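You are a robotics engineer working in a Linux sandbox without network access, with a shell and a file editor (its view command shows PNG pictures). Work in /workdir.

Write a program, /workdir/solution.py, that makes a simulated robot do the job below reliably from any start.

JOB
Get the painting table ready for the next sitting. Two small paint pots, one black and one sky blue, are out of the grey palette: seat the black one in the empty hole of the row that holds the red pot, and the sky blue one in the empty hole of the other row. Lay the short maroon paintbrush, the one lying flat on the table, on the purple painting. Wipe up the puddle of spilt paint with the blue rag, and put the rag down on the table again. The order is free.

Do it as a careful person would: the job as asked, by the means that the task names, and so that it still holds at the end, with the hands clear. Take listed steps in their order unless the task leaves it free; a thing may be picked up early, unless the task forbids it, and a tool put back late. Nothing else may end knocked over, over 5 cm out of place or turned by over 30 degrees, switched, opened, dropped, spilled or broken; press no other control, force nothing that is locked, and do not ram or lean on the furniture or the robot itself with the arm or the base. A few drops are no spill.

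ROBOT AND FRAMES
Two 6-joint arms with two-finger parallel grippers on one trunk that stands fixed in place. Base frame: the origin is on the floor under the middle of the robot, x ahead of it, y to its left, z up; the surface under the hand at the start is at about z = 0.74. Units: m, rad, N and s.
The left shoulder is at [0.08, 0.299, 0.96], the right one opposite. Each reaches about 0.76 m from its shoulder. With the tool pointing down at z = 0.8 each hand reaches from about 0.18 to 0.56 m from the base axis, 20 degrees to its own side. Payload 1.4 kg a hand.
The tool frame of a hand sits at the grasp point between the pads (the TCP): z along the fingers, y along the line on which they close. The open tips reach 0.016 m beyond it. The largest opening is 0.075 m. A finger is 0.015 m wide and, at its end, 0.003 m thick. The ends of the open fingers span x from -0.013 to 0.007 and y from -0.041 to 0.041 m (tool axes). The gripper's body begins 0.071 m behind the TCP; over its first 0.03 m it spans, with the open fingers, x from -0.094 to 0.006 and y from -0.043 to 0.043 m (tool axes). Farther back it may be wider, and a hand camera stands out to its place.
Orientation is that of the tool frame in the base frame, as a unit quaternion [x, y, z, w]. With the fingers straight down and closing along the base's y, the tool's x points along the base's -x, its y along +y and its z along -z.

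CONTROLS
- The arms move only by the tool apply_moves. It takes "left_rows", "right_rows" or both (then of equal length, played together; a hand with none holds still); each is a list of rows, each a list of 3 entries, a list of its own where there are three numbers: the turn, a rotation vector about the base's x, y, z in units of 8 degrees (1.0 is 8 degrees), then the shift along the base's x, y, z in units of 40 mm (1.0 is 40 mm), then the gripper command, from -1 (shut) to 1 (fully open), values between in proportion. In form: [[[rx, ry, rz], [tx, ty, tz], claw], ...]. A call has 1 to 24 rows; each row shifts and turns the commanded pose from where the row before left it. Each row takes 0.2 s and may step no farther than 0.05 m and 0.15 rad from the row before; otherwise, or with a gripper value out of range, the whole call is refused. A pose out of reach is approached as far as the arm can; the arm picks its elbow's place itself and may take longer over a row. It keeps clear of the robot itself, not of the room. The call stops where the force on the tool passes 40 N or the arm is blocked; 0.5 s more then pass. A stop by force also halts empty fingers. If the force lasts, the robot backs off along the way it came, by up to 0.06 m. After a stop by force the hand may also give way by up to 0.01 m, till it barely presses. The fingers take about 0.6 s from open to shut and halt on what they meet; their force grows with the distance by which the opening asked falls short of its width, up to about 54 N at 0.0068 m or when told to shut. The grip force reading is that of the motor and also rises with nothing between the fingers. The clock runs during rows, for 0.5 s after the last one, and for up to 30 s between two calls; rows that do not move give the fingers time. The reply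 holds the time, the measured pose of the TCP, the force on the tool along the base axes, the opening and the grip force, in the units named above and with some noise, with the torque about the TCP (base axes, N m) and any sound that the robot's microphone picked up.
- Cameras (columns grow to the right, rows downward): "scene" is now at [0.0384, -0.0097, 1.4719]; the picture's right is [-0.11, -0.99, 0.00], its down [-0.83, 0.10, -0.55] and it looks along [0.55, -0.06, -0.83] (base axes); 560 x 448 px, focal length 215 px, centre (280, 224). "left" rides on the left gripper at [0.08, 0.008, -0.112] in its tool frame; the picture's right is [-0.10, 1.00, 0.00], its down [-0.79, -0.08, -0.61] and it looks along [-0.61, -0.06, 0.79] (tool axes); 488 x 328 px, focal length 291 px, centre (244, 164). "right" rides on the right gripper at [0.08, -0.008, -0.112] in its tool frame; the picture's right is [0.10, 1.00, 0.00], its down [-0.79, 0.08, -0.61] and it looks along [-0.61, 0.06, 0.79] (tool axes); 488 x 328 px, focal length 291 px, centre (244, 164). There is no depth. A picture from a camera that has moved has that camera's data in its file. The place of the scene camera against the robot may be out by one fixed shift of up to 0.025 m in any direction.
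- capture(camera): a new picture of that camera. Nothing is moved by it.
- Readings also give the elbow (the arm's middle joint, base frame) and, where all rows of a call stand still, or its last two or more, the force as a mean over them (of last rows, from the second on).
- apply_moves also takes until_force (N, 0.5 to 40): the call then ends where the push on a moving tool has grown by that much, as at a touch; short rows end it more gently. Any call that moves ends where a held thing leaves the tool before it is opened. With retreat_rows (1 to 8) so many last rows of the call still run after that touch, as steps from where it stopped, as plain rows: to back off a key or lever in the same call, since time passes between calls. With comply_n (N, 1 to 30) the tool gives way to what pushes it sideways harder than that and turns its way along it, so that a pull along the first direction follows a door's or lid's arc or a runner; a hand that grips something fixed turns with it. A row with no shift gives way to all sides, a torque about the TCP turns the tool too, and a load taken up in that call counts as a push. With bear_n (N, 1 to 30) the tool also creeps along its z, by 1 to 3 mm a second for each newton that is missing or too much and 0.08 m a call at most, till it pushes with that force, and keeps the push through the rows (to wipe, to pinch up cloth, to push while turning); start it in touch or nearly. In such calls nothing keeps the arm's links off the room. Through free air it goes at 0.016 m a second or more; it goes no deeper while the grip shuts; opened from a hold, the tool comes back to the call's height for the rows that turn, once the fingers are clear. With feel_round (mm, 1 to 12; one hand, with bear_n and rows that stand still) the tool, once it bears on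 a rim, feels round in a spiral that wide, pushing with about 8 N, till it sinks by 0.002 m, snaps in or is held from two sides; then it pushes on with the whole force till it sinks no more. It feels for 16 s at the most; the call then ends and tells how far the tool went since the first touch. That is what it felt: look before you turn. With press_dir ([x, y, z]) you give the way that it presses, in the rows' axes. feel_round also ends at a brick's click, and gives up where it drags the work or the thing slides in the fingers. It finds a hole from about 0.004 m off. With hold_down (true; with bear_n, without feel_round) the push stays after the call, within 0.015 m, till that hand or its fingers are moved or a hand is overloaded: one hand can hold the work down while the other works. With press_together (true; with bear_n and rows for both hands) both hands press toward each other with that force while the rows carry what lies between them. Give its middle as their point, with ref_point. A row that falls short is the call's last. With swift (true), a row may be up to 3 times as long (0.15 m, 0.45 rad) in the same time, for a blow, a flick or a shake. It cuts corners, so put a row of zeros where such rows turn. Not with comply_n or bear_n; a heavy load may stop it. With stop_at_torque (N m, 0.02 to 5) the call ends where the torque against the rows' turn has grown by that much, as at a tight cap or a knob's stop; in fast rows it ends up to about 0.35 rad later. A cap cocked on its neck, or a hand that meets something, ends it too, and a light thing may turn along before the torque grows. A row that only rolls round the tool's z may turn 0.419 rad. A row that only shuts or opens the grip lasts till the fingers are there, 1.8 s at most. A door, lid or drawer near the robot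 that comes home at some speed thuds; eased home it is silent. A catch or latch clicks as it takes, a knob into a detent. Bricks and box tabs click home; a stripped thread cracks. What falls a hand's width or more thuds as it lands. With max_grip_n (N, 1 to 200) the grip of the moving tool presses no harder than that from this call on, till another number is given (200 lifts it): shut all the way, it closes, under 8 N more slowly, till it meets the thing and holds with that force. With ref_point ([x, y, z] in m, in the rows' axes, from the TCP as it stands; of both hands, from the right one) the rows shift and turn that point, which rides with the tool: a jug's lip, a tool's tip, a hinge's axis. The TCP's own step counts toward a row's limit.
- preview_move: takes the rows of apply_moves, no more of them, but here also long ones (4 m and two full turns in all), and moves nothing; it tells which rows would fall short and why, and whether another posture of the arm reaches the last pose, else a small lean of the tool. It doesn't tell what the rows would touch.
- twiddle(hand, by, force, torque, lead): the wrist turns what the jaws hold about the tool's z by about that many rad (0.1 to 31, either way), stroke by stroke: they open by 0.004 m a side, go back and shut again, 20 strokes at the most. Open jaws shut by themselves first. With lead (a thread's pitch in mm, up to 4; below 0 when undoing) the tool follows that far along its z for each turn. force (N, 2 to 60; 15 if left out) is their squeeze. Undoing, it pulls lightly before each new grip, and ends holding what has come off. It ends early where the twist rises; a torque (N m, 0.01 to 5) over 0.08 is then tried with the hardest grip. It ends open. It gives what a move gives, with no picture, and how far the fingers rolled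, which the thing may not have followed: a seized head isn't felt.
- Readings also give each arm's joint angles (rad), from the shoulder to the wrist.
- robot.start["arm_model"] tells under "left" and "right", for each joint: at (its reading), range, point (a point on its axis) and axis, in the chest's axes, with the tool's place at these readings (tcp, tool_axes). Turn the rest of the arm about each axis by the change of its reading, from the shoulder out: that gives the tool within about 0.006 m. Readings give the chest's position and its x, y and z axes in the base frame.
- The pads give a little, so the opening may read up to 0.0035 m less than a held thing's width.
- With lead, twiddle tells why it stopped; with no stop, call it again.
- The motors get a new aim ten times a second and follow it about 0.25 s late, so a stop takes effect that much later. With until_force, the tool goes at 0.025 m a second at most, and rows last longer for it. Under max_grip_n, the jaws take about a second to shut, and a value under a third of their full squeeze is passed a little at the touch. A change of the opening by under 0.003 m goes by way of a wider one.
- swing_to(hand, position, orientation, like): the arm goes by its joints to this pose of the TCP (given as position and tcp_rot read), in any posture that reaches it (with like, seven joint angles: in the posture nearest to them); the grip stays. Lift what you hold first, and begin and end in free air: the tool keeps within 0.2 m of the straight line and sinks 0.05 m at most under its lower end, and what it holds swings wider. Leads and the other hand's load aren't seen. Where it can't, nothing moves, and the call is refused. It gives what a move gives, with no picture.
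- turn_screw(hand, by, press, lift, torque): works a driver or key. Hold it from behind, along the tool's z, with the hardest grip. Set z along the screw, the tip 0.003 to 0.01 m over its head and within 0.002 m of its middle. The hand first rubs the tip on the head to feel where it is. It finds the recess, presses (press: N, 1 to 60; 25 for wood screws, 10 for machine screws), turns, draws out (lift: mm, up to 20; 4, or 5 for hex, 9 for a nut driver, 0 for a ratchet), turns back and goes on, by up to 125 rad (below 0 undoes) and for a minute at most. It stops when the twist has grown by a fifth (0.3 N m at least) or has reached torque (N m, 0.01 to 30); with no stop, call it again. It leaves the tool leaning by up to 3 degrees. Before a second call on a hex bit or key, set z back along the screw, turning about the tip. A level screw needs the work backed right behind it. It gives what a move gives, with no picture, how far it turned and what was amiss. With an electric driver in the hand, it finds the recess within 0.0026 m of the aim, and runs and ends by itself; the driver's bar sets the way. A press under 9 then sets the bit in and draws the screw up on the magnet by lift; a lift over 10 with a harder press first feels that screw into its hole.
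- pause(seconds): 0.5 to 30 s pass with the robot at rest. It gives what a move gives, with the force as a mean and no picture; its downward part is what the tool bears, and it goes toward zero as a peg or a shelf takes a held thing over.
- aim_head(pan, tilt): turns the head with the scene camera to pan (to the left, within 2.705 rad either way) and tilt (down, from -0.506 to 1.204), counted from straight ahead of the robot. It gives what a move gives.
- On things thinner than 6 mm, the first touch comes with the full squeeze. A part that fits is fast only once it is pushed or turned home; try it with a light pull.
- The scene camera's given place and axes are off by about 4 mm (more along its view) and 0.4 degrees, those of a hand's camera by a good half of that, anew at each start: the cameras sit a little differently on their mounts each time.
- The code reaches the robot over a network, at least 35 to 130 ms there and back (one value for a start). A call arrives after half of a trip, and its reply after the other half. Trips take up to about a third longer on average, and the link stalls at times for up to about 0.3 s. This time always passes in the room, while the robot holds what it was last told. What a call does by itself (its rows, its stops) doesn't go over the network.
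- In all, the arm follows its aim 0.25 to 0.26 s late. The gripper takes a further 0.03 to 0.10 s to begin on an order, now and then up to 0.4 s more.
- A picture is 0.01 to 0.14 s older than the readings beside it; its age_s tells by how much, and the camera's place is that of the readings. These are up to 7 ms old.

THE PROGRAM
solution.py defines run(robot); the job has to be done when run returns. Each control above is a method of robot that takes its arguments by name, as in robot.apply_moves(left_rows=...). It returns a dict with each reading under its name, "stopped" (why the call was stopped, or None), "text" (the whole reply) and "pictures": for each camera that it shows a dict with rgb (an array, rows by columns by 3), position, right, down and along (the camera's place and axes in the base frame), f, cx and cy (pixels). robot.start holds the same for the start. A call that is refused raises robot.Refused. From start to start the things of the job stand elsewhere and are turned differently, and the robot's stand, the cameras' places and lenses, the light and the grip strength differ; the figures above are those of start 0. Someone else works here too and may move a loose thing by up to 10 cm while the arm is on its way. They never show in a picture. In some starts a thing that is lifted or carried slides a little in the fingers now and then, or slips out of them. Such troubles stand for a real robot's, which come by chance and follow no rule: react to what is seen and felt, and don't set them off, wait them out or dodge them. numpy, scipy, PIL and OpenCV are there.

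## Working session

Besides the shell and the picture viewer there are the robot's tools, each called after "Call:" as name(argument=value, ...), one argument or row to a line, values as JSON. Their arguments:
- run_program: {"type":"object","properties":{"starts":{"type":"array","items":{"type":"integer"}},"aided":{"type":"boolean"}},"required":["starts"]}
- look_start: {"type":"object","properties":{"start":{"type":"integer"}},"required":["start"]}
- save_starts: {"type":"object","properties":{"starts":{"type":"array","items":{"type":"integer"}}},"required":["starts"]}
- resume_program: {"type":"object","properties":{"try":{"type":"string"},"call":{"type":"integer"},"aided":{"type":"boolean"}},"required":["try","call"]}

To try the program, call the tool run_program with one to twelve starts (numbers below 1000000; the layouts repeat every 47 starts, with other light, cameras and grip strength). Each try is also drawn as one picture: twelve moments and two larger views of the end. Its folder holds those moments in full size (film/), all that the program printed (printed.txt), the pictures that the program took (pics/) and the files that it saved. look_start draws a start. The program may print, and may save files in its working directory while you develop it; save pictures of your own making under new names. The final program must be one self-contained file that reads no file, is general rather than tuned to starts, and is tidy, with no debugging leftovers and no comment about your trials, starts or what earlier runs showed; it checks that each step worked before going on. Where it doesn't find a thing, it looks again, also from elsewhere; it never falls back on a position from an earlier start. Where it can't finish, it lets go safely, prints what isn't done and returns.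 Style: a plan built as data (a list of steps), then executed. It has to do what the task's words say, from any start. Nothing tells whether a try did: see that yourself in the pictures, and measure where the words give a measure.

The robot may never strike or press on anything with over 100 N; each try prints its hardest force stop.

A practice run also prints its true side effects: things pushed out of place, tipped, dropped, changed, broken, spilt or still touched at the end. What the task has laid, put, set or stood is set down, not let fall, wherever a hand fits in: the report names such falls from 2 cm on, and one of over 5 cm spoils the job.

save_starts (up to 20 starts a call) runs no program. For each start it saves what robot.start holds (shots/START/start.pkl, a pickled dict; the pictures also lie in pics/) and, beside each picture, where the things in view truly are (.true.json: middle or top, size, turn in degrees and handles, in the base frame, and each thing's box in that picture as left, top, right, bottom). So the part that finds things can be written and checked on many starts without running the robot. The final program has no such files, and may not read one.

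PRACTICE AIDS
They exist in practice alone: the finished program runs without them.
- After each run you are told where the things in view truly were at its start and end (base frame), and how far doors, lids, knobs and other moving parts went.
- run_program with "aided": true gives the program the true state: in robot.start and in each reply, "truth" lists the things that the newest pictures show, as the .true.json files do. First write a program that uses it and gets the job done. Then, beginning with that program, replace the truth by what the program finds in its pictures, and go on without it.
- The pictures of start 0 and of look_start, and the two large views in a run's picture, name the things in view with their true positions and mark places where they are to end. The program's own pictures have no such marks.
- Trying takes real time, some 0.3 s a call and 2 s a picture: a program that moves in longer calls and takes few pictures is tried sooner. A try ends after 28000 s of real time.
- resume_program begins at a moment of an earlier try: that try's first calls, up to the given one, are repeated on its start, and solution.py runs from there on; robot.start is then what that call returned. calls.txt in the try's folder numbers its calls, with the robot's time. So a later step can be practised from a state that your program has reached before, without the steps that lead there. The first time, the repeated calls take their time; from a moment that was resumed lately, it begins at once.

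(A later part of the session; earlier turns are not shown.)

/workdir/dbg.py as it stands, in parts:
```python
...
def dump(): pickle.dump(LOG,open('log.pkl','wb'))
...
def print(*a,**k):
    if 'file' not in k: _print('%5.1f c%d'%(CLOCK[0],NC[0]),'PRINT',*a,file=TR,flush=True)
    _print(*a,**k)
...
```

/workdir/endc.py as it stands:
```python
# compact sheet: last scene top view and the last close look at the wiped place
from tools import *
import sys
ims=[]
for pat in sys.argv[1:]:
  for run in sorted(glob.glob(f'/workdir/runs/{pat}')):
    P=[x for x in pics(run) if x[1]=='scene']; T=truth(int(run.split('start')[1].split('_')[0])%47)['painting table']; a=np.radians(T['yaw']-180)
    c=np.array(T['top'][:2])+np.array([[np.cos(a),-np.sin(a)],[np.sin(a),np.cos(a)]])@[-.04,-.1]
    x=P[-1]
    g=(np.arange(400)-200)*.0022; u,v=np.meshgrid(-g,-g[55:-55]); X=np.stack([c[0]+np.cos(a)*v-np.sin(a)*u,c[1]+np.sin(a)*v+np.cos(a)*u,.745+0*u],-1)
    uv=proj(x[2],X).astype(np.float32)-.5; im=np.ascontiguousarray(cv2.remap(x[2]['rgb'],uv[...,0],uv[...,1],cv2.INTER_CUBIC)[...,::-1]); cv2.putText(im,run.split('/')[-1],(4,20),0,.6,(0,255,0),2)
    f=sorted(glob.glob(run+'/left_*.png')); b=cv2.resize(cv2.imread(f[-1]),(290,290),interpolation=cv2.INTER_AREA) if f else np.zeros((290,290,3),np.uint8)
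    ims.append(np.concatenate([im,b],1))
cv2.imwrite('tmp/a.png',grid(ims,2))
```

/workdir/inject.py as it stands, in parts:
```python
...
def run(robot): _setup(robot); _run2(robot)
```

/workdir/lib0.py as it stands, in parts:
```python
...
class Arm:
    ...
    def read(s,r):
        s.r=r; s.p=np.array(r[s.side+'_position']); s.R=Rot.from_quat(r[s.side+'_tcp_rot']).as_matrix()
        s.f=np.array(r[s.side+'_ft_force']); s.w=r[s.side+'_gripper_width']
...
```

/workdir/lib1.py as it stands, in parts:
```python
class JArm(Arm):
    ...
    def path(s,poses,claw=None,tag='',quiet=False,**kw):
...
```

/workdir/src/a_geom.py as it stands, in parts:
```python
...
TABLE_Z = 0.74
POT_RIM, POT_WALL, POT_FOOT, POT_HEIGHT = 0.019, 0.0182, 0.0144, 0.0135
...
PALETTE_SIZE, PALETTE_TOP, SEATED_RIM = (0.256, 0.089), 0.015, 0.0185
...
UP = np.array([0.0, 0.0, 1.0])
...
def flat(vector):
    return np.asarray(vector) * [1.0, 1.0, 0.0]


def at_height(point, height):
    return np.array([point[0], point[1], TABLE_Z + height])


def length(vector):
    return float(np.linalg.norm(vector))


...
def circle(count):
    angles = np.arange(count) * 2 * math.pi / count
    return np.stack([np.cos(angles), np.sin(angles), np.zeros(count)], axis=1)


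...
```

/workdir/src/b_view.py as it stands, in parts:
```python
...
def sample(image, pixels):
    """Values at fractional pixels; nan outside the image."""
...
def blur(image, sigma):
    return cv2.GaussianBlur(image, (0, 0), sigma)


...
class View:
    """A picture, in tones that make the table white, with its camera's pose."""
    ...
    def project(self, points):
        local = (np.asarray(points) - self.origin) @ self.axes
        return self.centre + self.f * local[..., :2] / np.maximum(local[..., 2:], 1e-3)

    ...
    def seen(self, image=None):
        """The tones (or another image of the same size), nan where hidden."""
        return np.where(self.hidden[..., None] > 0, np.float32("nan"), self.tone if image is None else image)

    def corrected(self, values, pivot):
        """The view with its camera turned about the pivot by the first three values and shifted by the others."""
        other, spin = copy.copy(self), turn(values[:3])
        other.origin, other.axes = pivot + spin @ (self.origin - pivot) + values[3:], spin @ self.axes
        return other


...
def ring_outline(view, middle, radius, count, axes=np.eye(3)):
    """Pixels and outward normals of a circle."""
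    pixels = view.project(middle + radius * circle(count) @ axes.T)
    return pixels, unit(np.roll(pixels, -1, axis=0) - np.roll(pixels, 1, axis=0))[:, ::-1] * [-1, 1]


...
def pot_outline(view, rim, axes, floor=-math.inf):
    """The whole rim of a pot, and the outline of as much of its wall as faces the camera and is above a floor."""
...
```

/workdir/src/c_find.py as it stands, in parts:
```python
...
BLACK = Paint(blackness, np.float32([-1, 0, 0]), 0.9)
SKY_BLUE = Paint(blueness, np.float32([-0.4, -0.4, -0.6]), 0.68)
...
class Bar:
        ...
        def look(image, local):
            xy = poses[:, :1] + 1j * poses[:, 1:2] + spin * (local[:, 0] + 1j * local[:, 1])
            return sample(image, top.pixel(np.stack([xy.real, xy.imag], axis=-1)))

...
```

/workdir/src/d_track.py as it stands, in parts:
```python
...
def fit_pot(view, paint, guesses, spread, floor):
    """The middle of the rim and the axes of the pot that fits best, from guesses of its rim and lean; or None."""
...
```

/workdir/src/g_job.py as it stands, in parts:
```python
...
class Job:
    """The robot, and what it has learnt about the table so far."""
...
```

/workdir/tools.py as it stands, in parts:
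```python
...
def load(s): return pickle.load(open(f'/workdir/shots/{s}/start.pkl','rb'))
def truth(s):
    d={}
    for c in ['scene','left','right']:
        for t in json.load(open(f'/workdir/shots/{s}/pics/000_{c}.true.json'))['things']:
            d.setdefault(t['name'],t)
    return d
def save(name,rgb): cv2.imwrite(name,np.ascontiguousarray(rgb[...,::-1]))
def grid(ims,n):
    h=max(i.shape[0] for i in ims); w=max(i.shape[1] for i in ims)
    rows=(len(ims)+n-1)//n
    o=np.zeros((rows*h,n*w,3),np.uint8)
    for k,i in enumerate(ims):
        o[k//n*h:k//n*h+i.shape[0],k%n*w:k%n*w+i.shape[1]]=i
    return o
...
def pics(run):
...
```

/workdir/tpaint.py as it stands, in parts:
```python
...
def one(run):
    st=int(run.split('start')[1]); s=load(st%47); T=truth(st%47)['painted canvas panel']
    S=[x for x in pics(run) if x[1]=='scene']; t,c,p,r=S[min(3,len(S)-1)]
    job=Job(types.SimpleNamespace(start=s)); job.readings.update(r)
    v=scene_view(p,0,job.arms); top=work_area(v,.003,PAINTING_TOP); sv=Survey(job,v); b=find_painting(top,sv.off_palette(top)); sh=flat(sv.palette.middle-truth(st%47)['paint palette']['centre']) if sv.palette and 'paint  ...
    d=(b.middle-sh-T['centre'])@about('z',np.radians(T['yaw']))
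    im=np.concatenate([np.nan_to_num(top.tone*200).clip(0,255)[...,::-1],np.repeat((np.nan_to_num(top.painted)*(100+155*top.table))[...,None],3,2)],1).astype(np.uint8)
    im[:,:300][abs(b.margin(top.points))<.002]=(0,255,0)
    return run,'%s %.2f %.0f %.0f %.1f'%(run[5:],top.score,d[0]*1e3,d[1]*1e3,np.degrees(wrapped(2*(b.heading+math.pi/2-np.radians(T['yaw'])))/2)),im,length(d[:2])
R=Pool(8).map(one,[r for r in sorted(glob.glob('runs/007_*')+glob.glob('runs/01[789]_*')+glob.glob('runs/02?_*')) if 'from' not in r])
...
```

View /workdir/tmp/a.png

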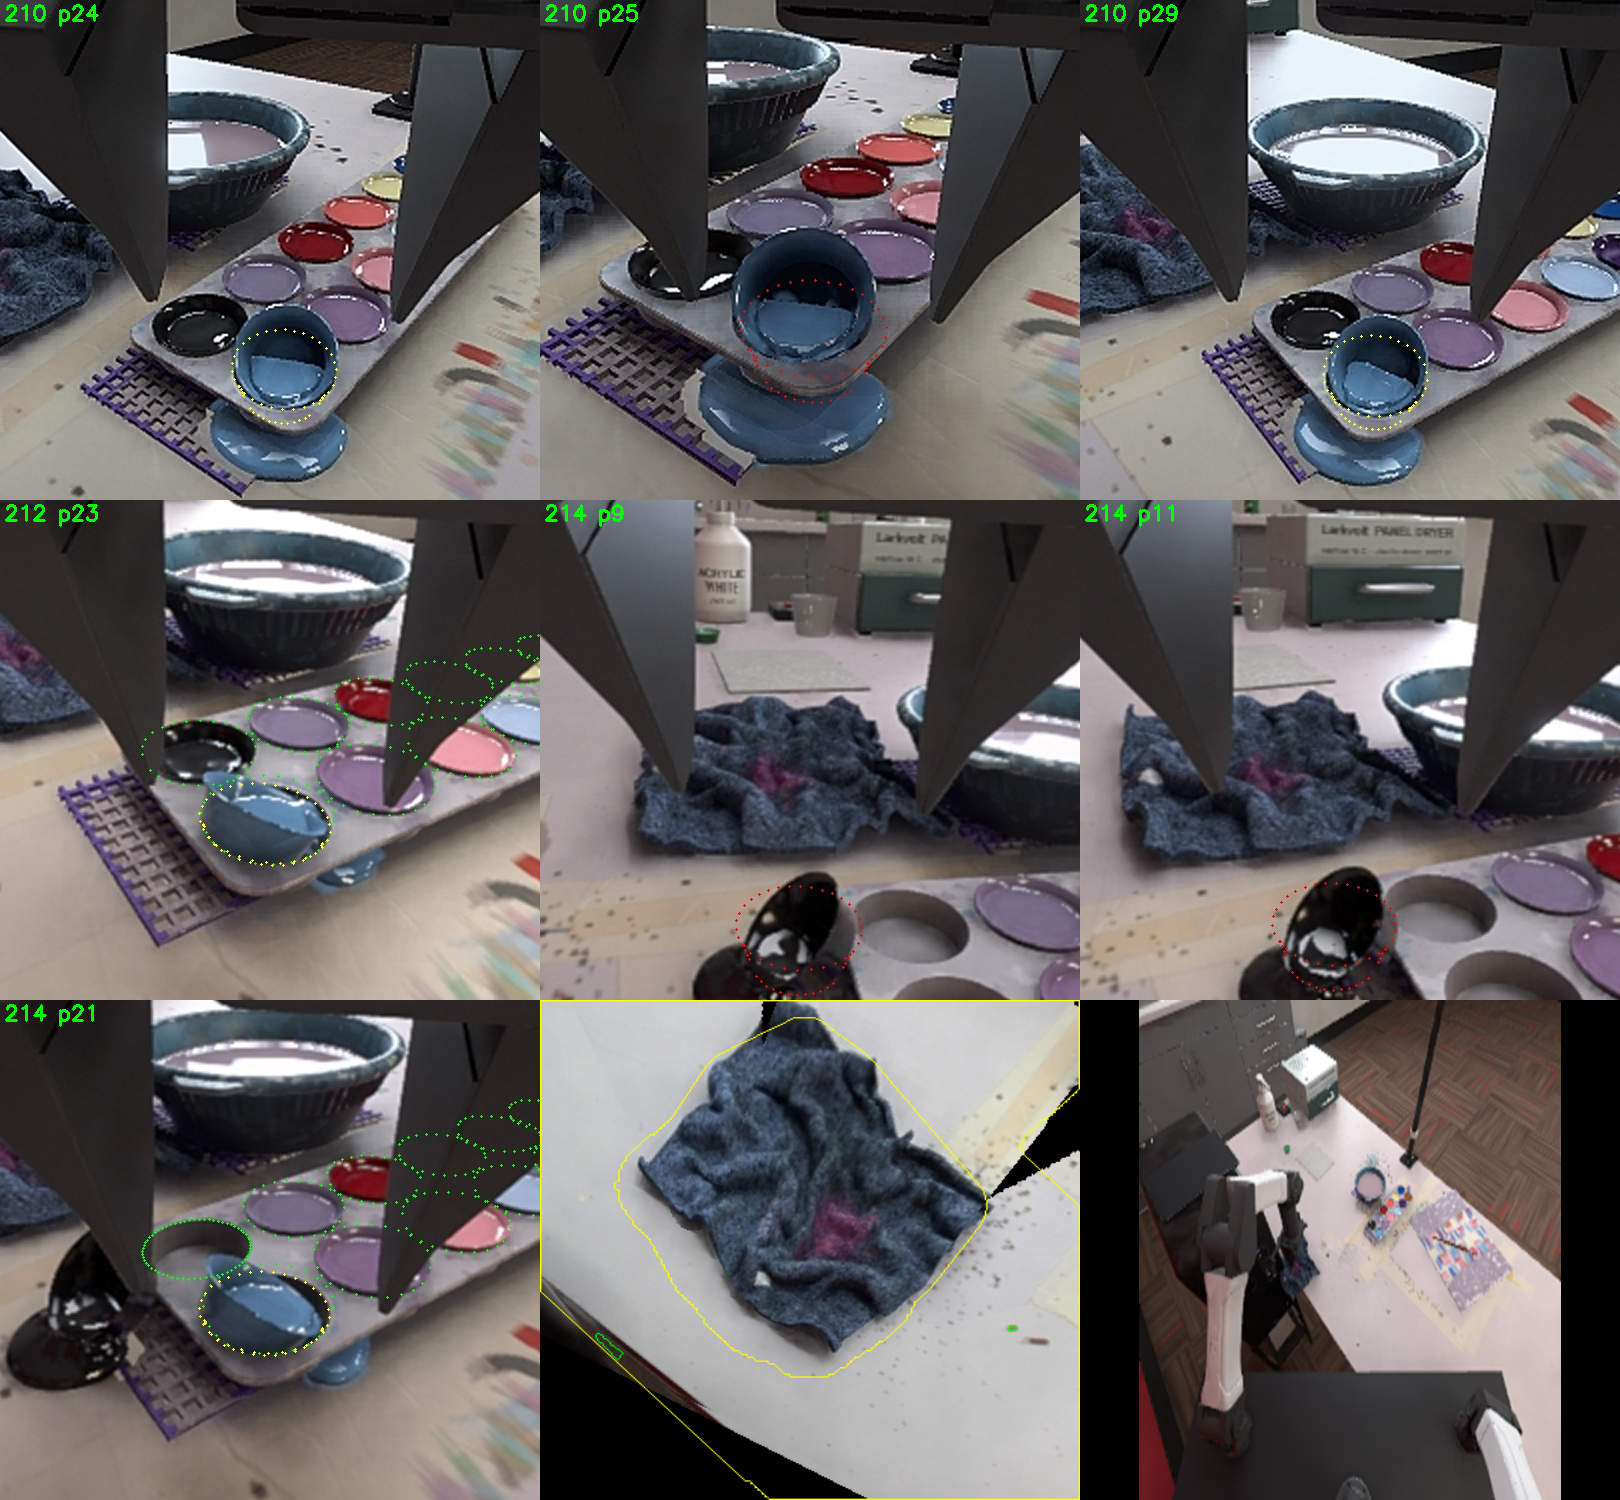

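```bash
cd /workdir && python endc.py '021*' && python -c "
import cv2; im=cv2.imread('tmp/a.png'); cv2.imwrite('tmp/a.png',im)"; grep -h "STAGE\|DROP" runs/021_start{196,201,205,208,211,213}/trace.txt | cut -c1-150 | grep DROP; sed -n 76,150p src/c_find.py; sed -n 228,275p src/c_find.py
```

```text
116.0 c53 DROP at [545.6 360.8 804.1]
182.2 c89 DROP at [488.1 302.8 798.6]
291.3 c151 DROP at [572.3 26.7 804.5]
146.6 c77 DROP at [570.5 -113.0 818.0]
149.3 c74 DROP at [544.7 319.3 810.2]
219.7 c112 DROP at [422.4 7.3 795.7]
350.2 c182 DROP at [386.1 434.4 759.3]
 64.4 c34 DROP at [553.8 -132.1 803.2]
 59.0 c31 DROP at [540.3 408.3 805.6]
127.6 c70 DROP at [541.3 365.4 805.8]
 63.7 c32 DROP at [569.4 -124.3 809.6]
135.1 c72 DROP at [525.9 -140.7 809.8]
    covered = ndimage.binary_fill_holes(~is_table(np.nan_to_num(top.tone)) & top.seen & grown(top.table, -0.01 / top.step))
    return grown(grown(covered | (top.seen & ~top.table), -0.028 / top.step), (0.028 + margin) / top.step)


def find_palette(view):
    """Two rows of six round cells that stand out from an even grey land between them."""
    top = work_area(view, 0.002, SEATED_RIM)
    colours = opponent(top.tone)
    cells = blur(colours, 0.005 / top.step)
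    vivid = np.nan_to_num(np.hypot(cells[..., 1], cells[..., 2])) * top.table
    rows, columns = np.nonzero((vivid == ndimage.maximum_filter(vivid, 15)) & (vivid > 0.2))
    order = np.argsort(-vivid[rows, columns])[:25]
    seeds = top.place(np.stack([columns[order], rows[order]], axis=1) + 0.5)

    def score(poses):
        spin = np.exp(1j * poses[:, 2:])

        def look(image, local):
            xy = poses[:, :1] + 1j * poses[:, 1:2] + spin * (local[:, 0] + 1j * local[:, 1])
            return sample(image, top.pixel(np.stack([xy.real, xy.imag], axis=-1)))

        land = look(colours, LANDS)
        grey = np.median(np.nan_to_num(land), axis=1, keepdims=True)
        uneven = np.nan_to_num(np.linalg.norm(land - grey, axis=-1), nan=0.3).clip(0, 0.3).mean(axis=1)
        round_cells = look(colours, CORNERS).reshape(len(poses), len(CELLS), 4, 3) - look(cells, CELLS)[:, :, None]
        contrast = np.nan_to_num(np.sort(np.linalg.norm(round_cells, axis=-1))[..., 1]).clip(0, 0.45)
        left_out = np.nan_to_num(np.linalg.norm(look(cells, BEYOND)[..., 1:], axis=-1)).clip(0, 0.3).mean(axis=1)
        tint = np.linalg.norm(grey[:, 0, 1:], axis=1)
        faintest = contrast.reshape(len(poses), -1, 2).mean(axis=2).min(axis=1).clip(0, 0.2)
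        return np.sqrt(contrast * 0.45).mean(axis=1) + 0.6 * faintest - 1.5 * uneven - tint - 0.5 * left_out

    poses = np.array([[*(seed - about("z", heading) @ cell)[:2], heading] for heading in np.arange(0, 2 * math.pi, 0.05)
                      for seed in seeds for cell in CELLS[::2]])
    if not len(poses):
        return None
    scale = np.array([0.003, 0.003, 0.03])
    fits = [minimize(lambda v: -score(v[None] * scale)[0], pose / scale, method="Nelder-Mead",
                     options={"initial_simplex": pose / scale + np.r_[np.eye(3), [[0, 0, 0]]], "xatol": 0.05})
            for pose in poses[np.argsort(-score(poses))[:8]]]
    best = min(fits, key=lambda fit: fit.fun)
    x, y, heading = best.x * scale
    for half_turn in (0, math.pi):
        palette = Palette(at_height((x, y), 0), heading + half_turn)
        tones = np.median(sample(top.tone, top.pixel(palette.place(CELLS[:, None] + 0.011 * circle(12)))), axis=1)
        if -best.fun > 0.15 and redness(tones).max() > 0.22 and np.argmax(redness(tones)) % 2 == RED_ROW:
            palette.tones = tones / np.nanmedian(sample(top.tone, top.pixel(palette.place(LANDS))), axis=0)
            palette.looks = sample(colours, top.pixel(palette.place(SPOTS)))
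            palette.score = -best.fun  # dbg
            return palette
    return None


def hole_in_row(palette, row):
    """The cell of a row that is most like a darker shade of the palette's own grey, and how unlike that it is."""
    shades = opponent(palette.tones[row::2])
    unlike = np.linalg.norm((shades - shades.clip([0.38, 0, 0], [0.72, 0.02, 0.03])) * [1, 1, 1.5], axis=1)
    palette.unlike = unlike  # dbg
    return 2 * int(np.argmin(unlike)) + row, unlike.min()


def ring_response(top, feature):
    """How well a pot's rim at each place shows the feature all round, and the ground beside it does not."""
    image = np.nan_to_num(feature).astype(np.float32)
    rows, columns = image.shape

    def around(source, radius, spoke):
        shift = np.float32([[1, 0, -radius * spoke[0] / top.step], [0, 1, -radius * spoke[1] / top.step]])
        return cv2.warpAffine(source, shift, (columns, rows))

    rim = np.array([np.maximum.reduce([around(image, r, s) for r in (0.012, 0.0145, 0.017)]) for s in circle(16)])
    ground = np.array([around(image, 0.027, s) for s in circle(16)])
    return np.sort(rim - ground, axis=0)[3:12].mean(axis=0) + 0.3 * (rim - ground).mean(axis=0)


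def find_pot(top, paint, allowed):


def tints(top, sigma):
    """How much more red than green, and more green than blue, each place is than the table nearby."""
    red, green, blue = np.moveaxis(blur(top.tone, sigma / top.step), -1, 0)
    own = np.stack([red - green, green - blue], axis=-1) / (red[..., None] + 0.05)
    bare = (np.nan_to_num(abs(own).max(axis=-1), nan=1) < 0.04).astype(np.float32)[..., None]
    usual = blur(np.nan_to_num(own) * bare, 0.08 / top.step) / (blur(bare, 0.08 / top.step)[..., None] + 1e-3)
    return np.nan_to_num((own - usual) * (red[..., None] > 0.4))


def warmth(top):
    """How much browner than the table nearby each place is."""
    return tints(top, 0.002).min(axis=-1)


def find_puddle(top, allowed):
    """The places within the largest outline of brown paint; where it mirrors a lamp, little else shows its colour."""
    warm, tone = warmth(top), np.nan_to_num(top.tone)
    grooves = cv2.morphologyEx(tone[..., 2], cv2.MORPH_BLACKHAT, disc(0.006 / top.step))
    wet = ((warm > 0.015) | ((grooves > 0.08) & (warm > 0.003))) & allowed
    wet = ndimage.binary_fill_holes(grown(grown(wet, 0.004 / top.step), -0.004 / top.step))
    labels, count = ndimage.label(grown(grown(wet, -0.013 / top.step), 0.013 / top.step))
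    patches = [patch for patch in (labels == i + 1 for i in range(count))
               if np.percentile(warm[grown(patch, 2)], 97) > 0.04 and np.percentile(tone[patch, 0], 10) > 0.45
               and is_table(tone[grown(patch, 8) & ~grown(patch, 3)]).mean() > 0.5]
    best = max(patches, key=np.sum, default=None)
    return None if best is None else top.points[best]


def find_drops(top):
    """Where a close view shows the strong brown of paint that is still wet."""
    red, green, blue = np.moveaxis(np.nan_to_num(blur(top.tone, 0.0006 / top.step)), -1, 0)
    brown = (red - green > 0.17 * red) & (green - blue > 0.12 * red) & (red > 0.25)
    return grown(grown(grown(grown(brown, 0.002 / top.step), -0.002 / top.step), -0.001 / top.step), 0.001 / top.step)


def find_smears(top):
    """Where a close view shows a thin film of brown paint on the bare table."""
    pink, yellow = np.moveaxis(tints(top, 0.0008), -1, 0)
    light = np.nan_to_num(blur(top.tone.min(axis=-1), 0.001 / top.step), nan=1) > 0.55
    clear = ~grown(grown(~light, -0.002 / top.step), 0.01 / top.step)
    film = (pink > 0.04) & (yellow > 0.01) & (pink > 0.8 * yellow) & clear
    return grown(grown(film, -0.0015 / top.step), 0.0015 / top.step)
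```

View /workdir/tmp/a.png

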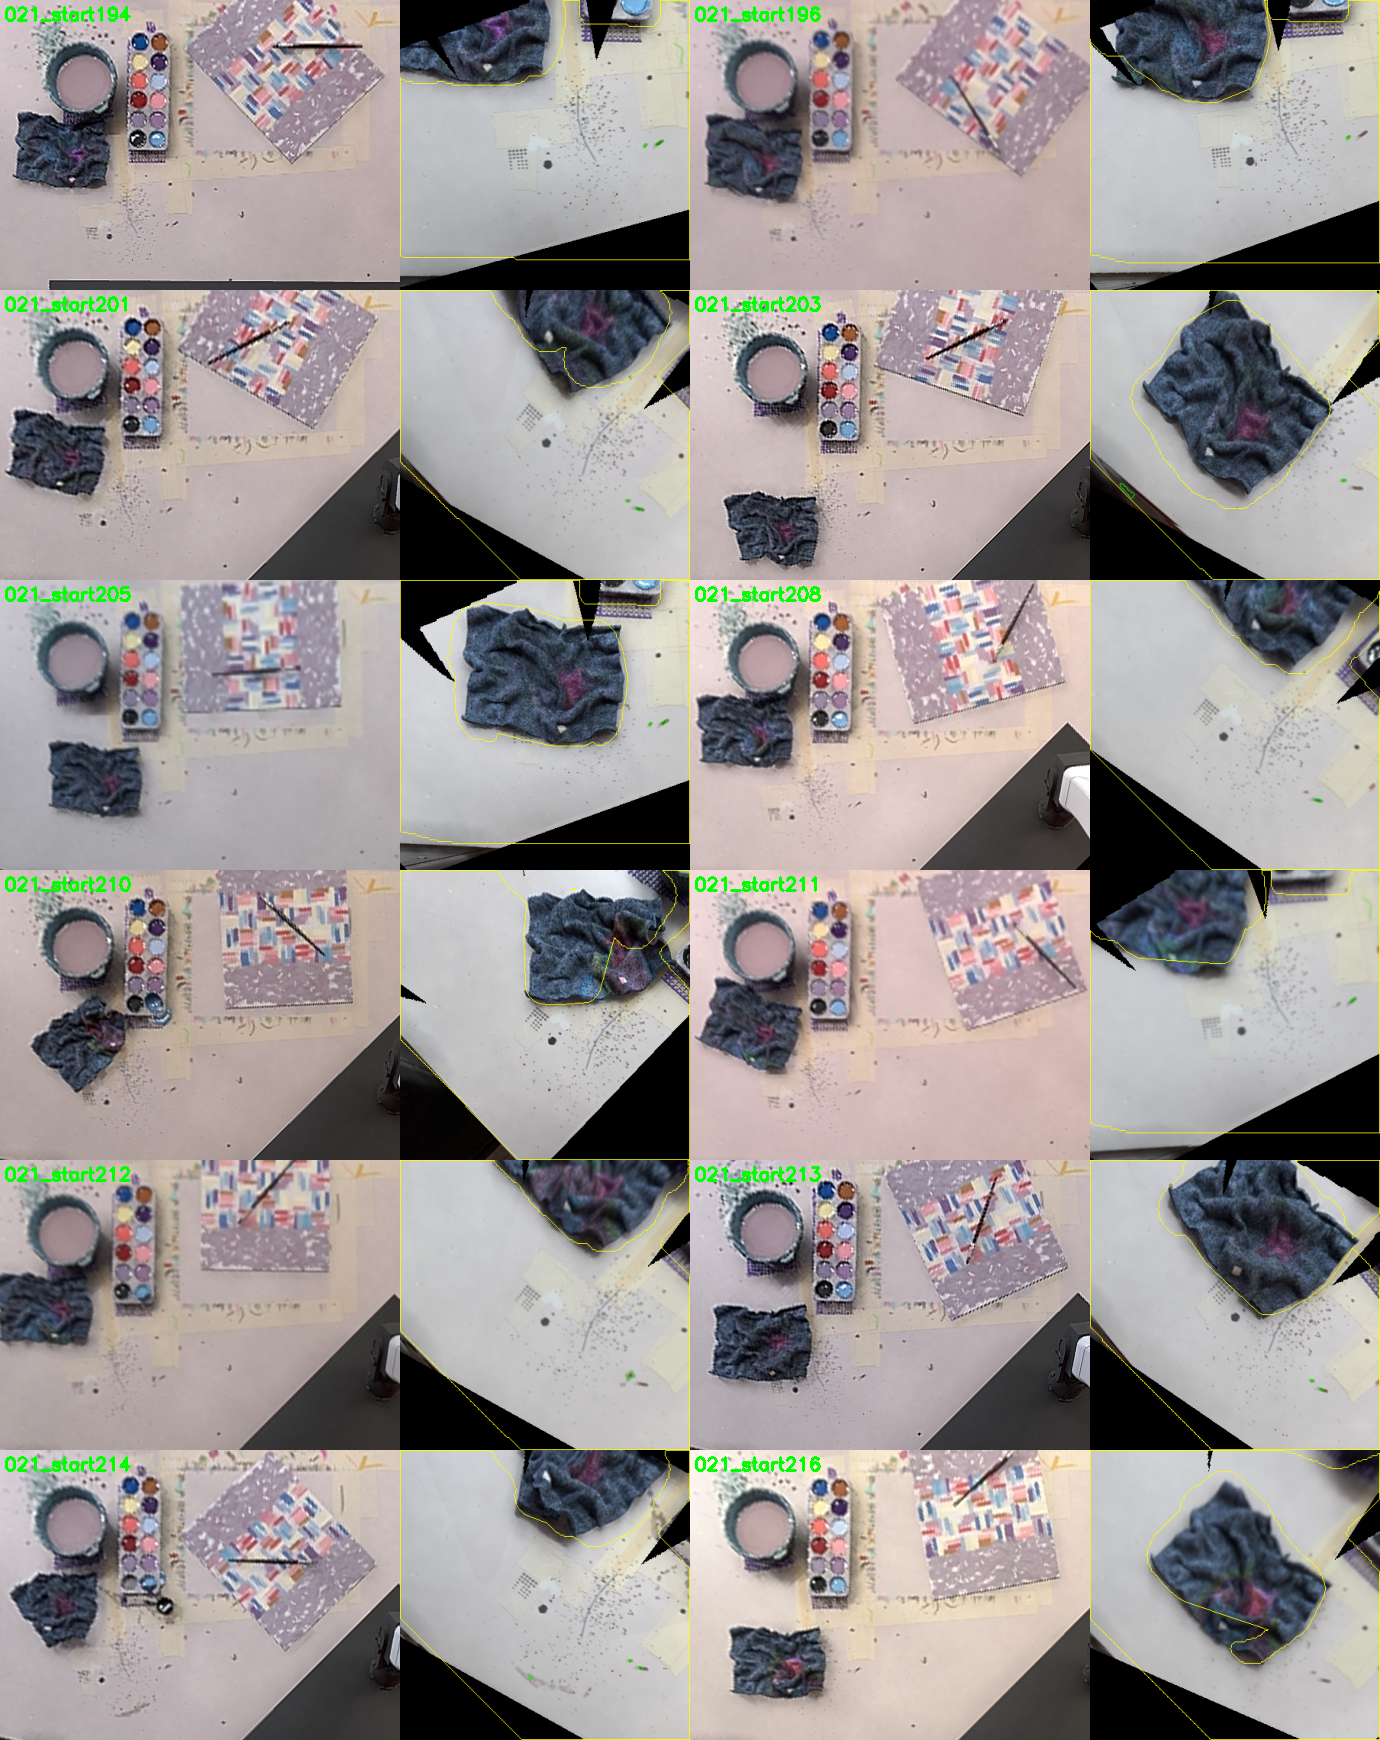

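```bash
cd /workdir && cat tools.py | cut -c1-200; sed -n 1,47p src/c_find.py; sed -n 150,158p src/c_find.py; sed -n 1,96p src/b_view.py | grep -n "def \|class " ; grep -n "def corrected" -A10 src/b_view.py; grep -n "def is_table" -A6 src/*.py
```

```text
import pickle, json, numpy as np, cv2
def load(s): return pickle.load(open(f'/workdir/shots/{s}/start.pkl','rb'))
def truth(s):
    d={}
    for c in ['scene','left','right']:
        for t in json.load(open(f'/workdir/shots/{s}/pics/000_{c}.true.json'))['things']:
            d.setdefault(t['name'],t)
    return d
def save(name,rgb): cv2.imwrite(name,np.ascontiguousarray(rgb[...,::-1]))
def grid(ims,n):
    h=max(i.shape[0] for i in ims); w=max(i.shape[1] for i in ims)
    rows=(len(ims)+n-1)//n
    o=np.zeros((rows*h,n*w,3),np.uint8)
    for k,i in enumerate(ims):
        o[k//n*h:k//n*h+i.shape[0],k%n*w:k%n*w+i.shape[1]]=i
    return o
def proj(p,X):
    X=np.asarray(X,float)-np.asarray(p['position']); z=X@np.asarray(p['along'])
    return np.stack([p['cx']+p['f']*(X@np.asarray(p['right']))/z,p['cy']+p['f']*(X@np.asarray(p['down']))/z],-1)
def topview(p,c,half,res,z=0.74):
    n=int(2*half/res); g=(np.arange(n)-n/2+.5)*res
    X=np.stack(np.broadcast_arrays(c[0]-g[:,None],c[1]-g[None,:],z),-1)
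    uv=proj(p,X).astype(np.float32)-.5
    return cv2.remap(p['rgb'],uv[...,0],uv[...,1],cv2.INTER_CUBIC)
import glob,os
def last(n=1): return sorted(glob.glob('/workdir/runs/*'))[-n:]
def pics(run):
    L=pickle.load(open(run+'/log.pkl','rb'))
    from scipy.spatial.transform import Rotation
    st={k:v for k,v in load(int(run.split('start')[1].split('_')[0])%47).items() if k!='pictures'}; out=[]
    for t,r in L:
        if t=='move':
            if 'qc' in r: st[r['side']+'_position']=r['p']; st[r['side']+'_tcp_rot']=Rotation.from_matrix(r['R']).as_quat()
            else: st.update(r)
        else:
            for c,p in r['pictures'].items(): out.append((t,c,p,{**st,**r}))
    return out
def sheet(run,name,n=4,sel=None,crop=None):
    ims=[]
    for k,(t,c,p,r) in enumerate(pics(run)):
        if sel is not None and k not in sel: continue
        im=p['rgb'][::-1,::-1].copy() if c!='scene' else p['rgb'][60:388,36:524].copy()
        cv2.putText(im,f'{k} {t}',(4,322),0,.5,(0,255,0),1); ims.append(im)
    save(name,grid(ims,n))


# ---------------------------------------------------------------- finding things

CELLS = np.array([((i - 2.5) * CELL_PITCH, j * CELL_PITCH, 0) for i in range(6) for j in (-0.5, 0.5)])
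LANDS = np.array([((i - 2) * CELL_PITCH, j * 0.039, 0) for i in range(5) for j in (-1, 0, 1)]
                 + [(i * 0.122, j * 0.037, 0) for i in (-1, 1) for j in (-1, 0, 1)])
CORNERS = np.array([cell + (a, b, 0) for cell in CELLS for a in (-0.018, 0.018) for b in (-0.018, 0.018)])
SPOTS = np.array([(a, b, SEATED_RIM - 0.001) for a in np.arange(-0.138, 0.139, 0.006)
                  for b in np.arange(-0.048, 0.049, 0.006)])
RED_ROW, OTHER_ROW = 1, 0
BEYOND = np.array([(i * 3.5 * CELL_PITCH, j * CELL_PITCH, 0) for i in (-1, 1) for j in (-0.5, 0.5)])


@dataclass(frozen=True, eq=False)
class Paint:
    """The colour of a pot: how much a tone is like it, the opponent colours that set it off, and a sure response."""
    likeness: object
    contrast: np.ndarray
    sure: float


BLACK = Paint(blackness, np.float32([-1, 0, 0]), 0.9)
SKY_BLUE = Paint(blueness, np.float32([-0.4, -0.4, -0.6]), 0.68)


@dataclass
class Palette:
    """Its pose, the tones of its cells against its own grey, its colours at the spots, and its empty cells."""
    middle: np.ndarray
    heading: float
    tones: np.ndarray = None
    looks: np.ndarray = None
    empty: tuple = ()

    def place(self, local):
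        return self.middle + np.asarray(local) @ about("z", self.heading).T

    def cell(self, index, height=PALETTE_TOP):
        return self.place(CELLS[index] + height * UP)

    def covers(self, points, margin):
        local = (points - self.middle) @ about("z", self.heading)
        return (abs(local[..., :2]) < np.array(PALETTE_SIZE) / 2 + margin).all(axis=-1)


@dataclass
def find_pot(top, paint, allowed):
    """How well the likeliest place shows a pot of that colour, and the middle of its rim."""
    response = blur(ring_response(top, paint.likeness(top.tone)), 0.0015 / top.step)
    score, row, column = peak(response * (allowed & top.seen))
    return score, top.place(np.array([column, row]) + 0.5)


def find_brush(top, allowed, least, headings=np.arange(0, math.pi, 0.03)):
    """A thin line that is darker by at least so much than the ground on both sides; its size is what shows of it."""
5:def sample(image, pixels):
14:def blur(image, sigma):
18:def disc(radius):
22:def opponent(tone):
28:def blackness(tone):
32:def blueness(tone):
37:def redness(tone):
42:def is_table(tone):
46:class View:
49:    def __init__(self, picture):
57:    def balance(self):
68:    def depth(self, points):
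71:    def project(self, points):
75:    def on_level(self, pixels, height):
80:    def hide_hull(self, points, margin):
86:    def seen(self, image=None):
90:    def corrected(self, values, pivot):
90:    def corrected(self, values, pivot):
91-        """The view with its camera turned about the pivot by the first three values and shifted by the others."""
92-        other, spin = copy.copy(self), turn(values[:3])
93-        other.origin, other.axes = pivot + spin @ (self.origin - pivot) + values[3:], spin @ self.axes
94-        return other
95-
96-
97-class TopView:
98-    """A level plane as a view shows it, laid out square to the base frame; nan where unseen."""
99-
100-    def __init__(self, view, middle, half, step, height=0.0):
src/b_view.py:42:def is_table(tone):
src/b_view.py-43-    return (tone.min(axis=-1) > 0.55) & (np.ptp(tone, axis=-1) < 0.2 * tone.max(axis=-1))
src/b_view.py-44-
src/b_view.py-45-
src/b_view.py-46-class View:
src/b_view.py-47-    """A picture, in tones that make the table white, with its camera's pose."""
src/b_view.py-48-
```

```bash
cd /workdir && cat > hset.py <<'E'
# data set of the close looks at a pot let go in its hole
import sys; sys.path.insert(0,'/workdir')
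for f in 'a_geom b_view c_find d_hide d_track e_move f_plan g_job'.split(): exec(open(f'src/{f}.py').read())
from tools import *
import types,sys,time
from multiprocessing import Pool
def one(run):
    txt=open(run+'/trace.txt').read(); st=int(run.split('start')[1].split('_')[0]); s=load(st%47); P=pics(run); out=[]
    want={int(m[1]):m for m in re.finditer(r'p(\d+) palette \[([-\d. ]+)\]\[([-\d. ]+)\][^\n]*\n[^\n]* p\1 pot [^\n]*guess \[([-\d. ]+)\]',txt)}
    cur=[None]; robot=types.SimpleNamespace(start=s,capture=lambda camera:{'pictures':{camera:cur[0]}}); job=Job(robot)
    for k,(t,c,p,r) in enumerate(P):
        if c=='scene' or k>max(want,default=0): continue
        job.readings.update(r); cur[0]=p; arm=job.arms[c=='right']; v=arm.look()
        if k in want:
            m=want[k]; val=np.r_[np.radians(np.array(m[2].split(),float)),np.array(m[3].split(),float)/1e3]; seat=np.array(m[4].split(),float)/1e3
            T=truth(st%47); black=length(flat(seat-T['near right palette socket']['centre']))<length(flat(seat-T['far right palette socket']['centre']))
            out.append((run[5:]+' p%d'%k,v.corrected(val,arm.position).__dict__,seat,black))
    return out
if __name__=='__main__':
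    R=Pool(8).map(one,[r for r in sorted(glob.glob('runs/01[789]_*')+glob.glob('runs/02?_*')) if 'from' not in r])
    R=[x for r in R for x in r]; pickle.dump(R,open('tmp/hset.pkl','wb')); print(len(R))
E
python -c "
from tools import *; print(truth(3)['near right palette socket'])"; python hset.py
```

```text
{'name': 'near right palette socket', 'top': [0.567, -0.127, 0.743], 'size': [0.037, 0.037], 'yaw': 135.0}multiprocessing.pool.RemoteTraceback: 
"""
Traceback (most recent call last):
  File "/workdir/hset.py", line 16, in one
    T=truth(st%47); black=length(flat(seat-T['near right palette socket']['centre']))<length(flat(seat-T['far right palette socket']['centre']))
                                           ~~~~~~~~~~~~~~~~~~~~~~~~~~~~~~^^^^^^^^^^
KeyError: 'centre'
"""

The above exception was the direct cause of the following exception:

Traceback (most recent call last):
  File "/workdir/hset.py", line 20, in <module>
    R=Pool(8).map(one,[r for r in sorted(glob.glob('runs/01[789]_*')+glob.glob('runs/02?_*')) if 'from' not in r])
KeyError: 'centre'
```

```bash
cd /workdir && sed -i "s/socket'\]\['centre'\]/socket']['top']/g" hset.py && python hset.py && cat > th2.py <<'E'
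exec(open('hset.py').read().split('def one')[0])
R=pickle.load(open('tmp/hset.pkl','rb'))
def one(x):
    name,d,seat,black=x; v=View.__new__(View); v.__dict__.update(d); paint=BLACK if black else SKY_BLUE
    fl=TABLE_Z+PALETTE_TOP
    a=fit_pot(v,paint,[np.r_[seat,0,0]],(0.002,0.08),fl); ia=v.info
    b=fit_pot(v,paint,[np.r_[seat+.003*UP,.65*side[:2]] for side in circle(8)],(0.002,0.1),fl); ib=v.info
    # paint beyond the rim
    rim,ax=a or (seat,np.eye(3)); like=v.seen(blur(paint.likeness(v.tone),.7))
    ring=lambda r,n=48:sample(like,v.project(rim+r*circle(n)@ax.T))
    o,n=ring_outline(v,rim,POT_RIM,48,ax); px=v.f*.0022/length(rim-v.origin)
    out=sample(like,o+n*px); ins=np.maximum.reduce([sample(like,o-n*px*k) for k in (.3,.6,.9)])
    im=np.ascontiguousarray(v.rgb.astype(np.uint8)); c=v.project(seat[None])[0]; M=np.float32([[-2.5,0,110+2.5*c[0]],[0,-2.5,90+2.5*c[1]]]); im=cv2.warpAffine(im,M,(220,180),flags=cv2.INTER_CUBIC)
    for f,col in ((a,(255,255,0)),(b,(255,0,0))):
        if f:
            for p in pot_outline(v,*f,fl)[0][::2]: cv2.circle(im,tuple(np.clip(M@[*(p-.5),1],-99,999).astype(int).tolist()),0,col,-1)
    sc=lambda i:i[1]-.4*i[0]
    cv2.putText(im,name[1:].replace('_start',' ')+' %d %d'%(sc(ia),sc(ib)),(2,12),0,.42,(0,255,0),1)
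    return name,sc(ia),sc(ib),b and round(math.acos(b[1][2,2]),2),np.nanmedian(ins),np.sort(np.nan_to_num(out))[-3],np.sort(np.nan_to_num(ins,nan=1))[3],im,black
O=Pool(8).map(one,R)
O.sort(key=lambda o:o[1]-o[2])
for o in O[:12]: print(o[0],'%.0f %.0f'%o[1:3],o[3],'%.2f %.2f %.2f'%o[4:7],o[8])
for bl in (0,1):
    print('out',[(o[0],round(float(o[5]/o[4]),2)) for o in sorted([o for o in O if o[8]==bl],key=lambda o:-o[5]/o[4])[:6]])
    print('in',[(o[0],round(float(o[6]/o[4]),2)) for o in sorted([o for o in O if o[8]==bl],key=lambda o:o[6]/o[4])[:6]])
sel=O[:10]+[o for o in O if 'start212' in o[0] or 'start214' in o[0]]
save('tmp/a.png',grid([o[7] for o in sel],6))
E
python th2.py
```

```text
83multiprocessing.pool.RemoteTraceback: 
"""
Traceback (most recent call last):
  File "/workdir/th2.py", line 9, in one
    rim,ax=a or (seat,np.eye(3)); like=v.seen(blur(paint.likeness(v.tone),.7))
                                       ~~~~~~^^^^^^^^^^^^^^^^^^^^^^^^^^^^^^^^^
  File "<string>", line 88, in seen
ValueError: operands could not be broadcast together with shapes (328,488,1) () (328,488) 
"""

The above exception was the direct cause of the following exception:

Traceback (most recent call last):
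  File "/workdir/th2.py", line 20, in <module>
    O=Pool(8).map(one,R)
ValueError: operands could not be broadcast together with shapes (328,488,1) () (328,488) 
```

```bash
cd /workdir && sed -i "s/like=v.seen(blur(paint.likeness(v.tone),.7))/like=paint.likeness(v.seen(blur(v.tone,.7)))/" th2.py && python th2.py; sed -n 28,36p src/b_view.py
```

```text
021_start194 p11 38 58 0.86 1.00 0.31 1.00 True
017_start142 p14 14 30 0.61 1.00 0.99 0.80 True
021_start214 p21 37 32 0.61 0.04 1.00 0.00 False
019_start123 p21 38 32 0.67 1.00 0.28 0.61 False
021_start212 p23 35 23 0.52 0.53 1.00 0.00 False
017_start106 p11 24 10 0.6 1.00 0.96 0.79 True
020_start132 p10 22 4 None 1.00 0.87 0.95 True
021_start203 p23 36 17 0.59 1.00 0.87 0.72 False
020_start178 p20 38 18 0.64 1.00 0.34 1.00 False
021_start201 p28 35 14 0.55 1.00 0.34 0.91 False
017_start106 p21 33 10 0.53 1.00 0.45 1.00 False
019_start138 p14 41 18 0.56 1.00 0.51 0.94 True
out [('021_start214 p21', 22.59), ('021_start212 p23', 1.87), ('019_start137 p19', 1.0), ('021_start203 p23', 0.87), ('020_start132 p20', 0.56), ('020_start182 p21', 0.5)]
in [('021_start214 p21', 0.0), ('021_start212 p23', 0.0), ('018_start189 p26', 0.0), ('019_start104 p22', 0.11), ('020_start121 p21', 0.12), ('021_start211 p19', 0.51)]
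out [('017_start142 p14', 0.99), ('017_start106 p11', 0.96), ('020_start132 p10', 0.87), ('020_start182 p11', 0.82), ('021_start216 p14', 0.81), ('020_start183 p11', 0.8)]
in [('020_start184 p11', 0.67), ('020_start99 p11', 0.72), ('021_start216 p14', 0.76), ('021_start213 p9', 0.77), ('017_start106 p11', 0.79), ('021_start208 p12', 0.79)]
def blackness(tone):
    return np.clip((0.8 - tone.max(axis=-1)) / 0.55, 0, 1)


def blueness(tone):
    red, green, blue = np.moveaxis(tone, -1, 0)
    return np.clip(np.minimum(blue - red, 2.5 * (green - red)) / (blue + 0.15) / 0.3, 0, 1) * (blue > 0.5)
```

View /workdir/tmp/a.png

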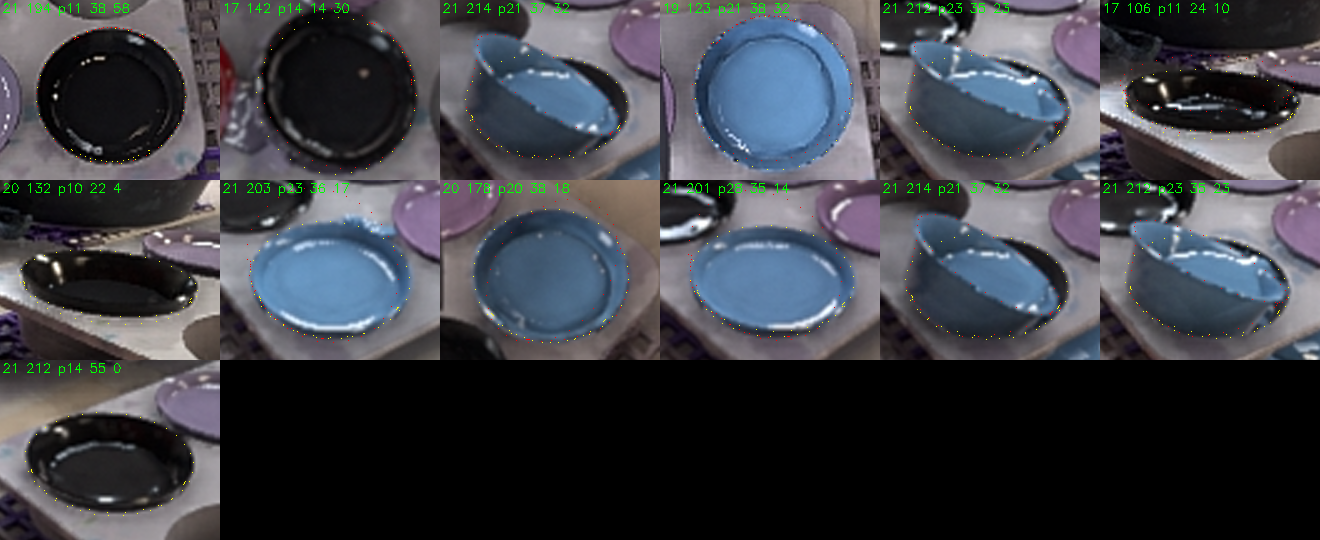

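```bash
cd /workdir && cat > th3.py <<'E'
exec(open('hset.py').read().split('def one')[0])
R=pickle.load(open('tmp/hset.pkl','rb'))
def one(x):
    name,d,seat,black=x; v=View.__new__(View); v.__dict__.update(d); paint=BLACK if black else SKY_BLUE
    fl=TABLE_Z+PALETTE_TOP
    b=fit_pot(v,paint,[np.r_[seat+.003*UP,.65*side[:2]] for side in circle(8)],(0.002,0.1),fl); ib=v.info
    like=paint.likeness(v.seen(blur(v.tone,.7)))
    o,n=ring_outline(v,seat,POT_RIM,64); px=v.f*.001/length(seat-v.origin)
    lo,_=ring_outline(v,at_height(seat,PALETTE_TOP),POT_WALL,64); o=np.where(((lo-o)*n).sum(1,keepdims=True)>0,lo,o)
    out=np.nan_to_num([sample(like,o+n*px*k) for k in (1,2,3)]).min(0)
    im=np.ascontiguousarray(v.rgb.astype(np.uint8)); c=v.project(seat[None])[0]; M=np.float32([[-4,0,170+4*c[0]],[0,-4,140+4*c[1]]]); im=cv2.warpAffine(im,M,(340,280),flags=cv2.INTER_CUBIC)
    if b:
        for p in pot_outline(v,*b,fl)[0]: cv2.circle(im,tuple(np.clip(M@[*(p-.5),1],-99,999).astype(int).tolist()),1,(255,0,0),-1)
    cv2.putText(im,name[1:].replace('_start',' '),(2,12),0,.5,(0,255,0),1)
    return name,np.sort(out)[::-1][:6].round(2),ib,b and (b[0]-seat,b[1][:,2]),im,black
O=Pool(8).map(one,R); np.set_printoptions(precision=3,suppress=True)
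O.sort(key=lambda o:-o[1][2])
for o in O[:10]: print(o[0],o[1],int(o[2][1]),o[3],o[5])
save('tmp/a.png',grid([o[4] for o in O[:8]],4))
E
python th3.py
```

```text
021_start212 p23 [1.   1.   1.   1.   0.78 0.64] 65 (array([-0.001,  0.   ,  0.004]), array([ 0.382, -0.316,  0.868])) False
021_start214 p21 [1.   1.   1.   1.   1.   0.86] 74 (array([-0.002,  0.   ,  0.004]), array([ 0.322, -0.472,  0.821])) False
019_start137 p19 [0.99 0.96 0.92 0.92 0.9  0.89] 46 None False
017_start106 p11 [0.97 0.93 0.9  0.9  0.9  0.89] 52 (array([-0.   ,  0.001,  0.001]), array([0.559, 0.045, 0.828])) True
020_start132 p10 [0.9  0.88 0.84 0.74 0.72 0.71] 46 None True
020_start182 p11 [0.78 0.78 0.76 0.76 0.71 0.69] 41 None True
020_start183 p11 [0.77 0.77 0.76 0.75 0.74 0.72] 43 None True
019_start103 p14 [0.77 0.77 0.75 0.7  0.64 0.62] 44 None True
021_start216 p14 [0.78 0.78 0.75 0.75 0.74 0.74] 42 None True
019_start135 p11 [0.76 0.75 0.73 0.72 0.72 0.7 ] 41 None True
```

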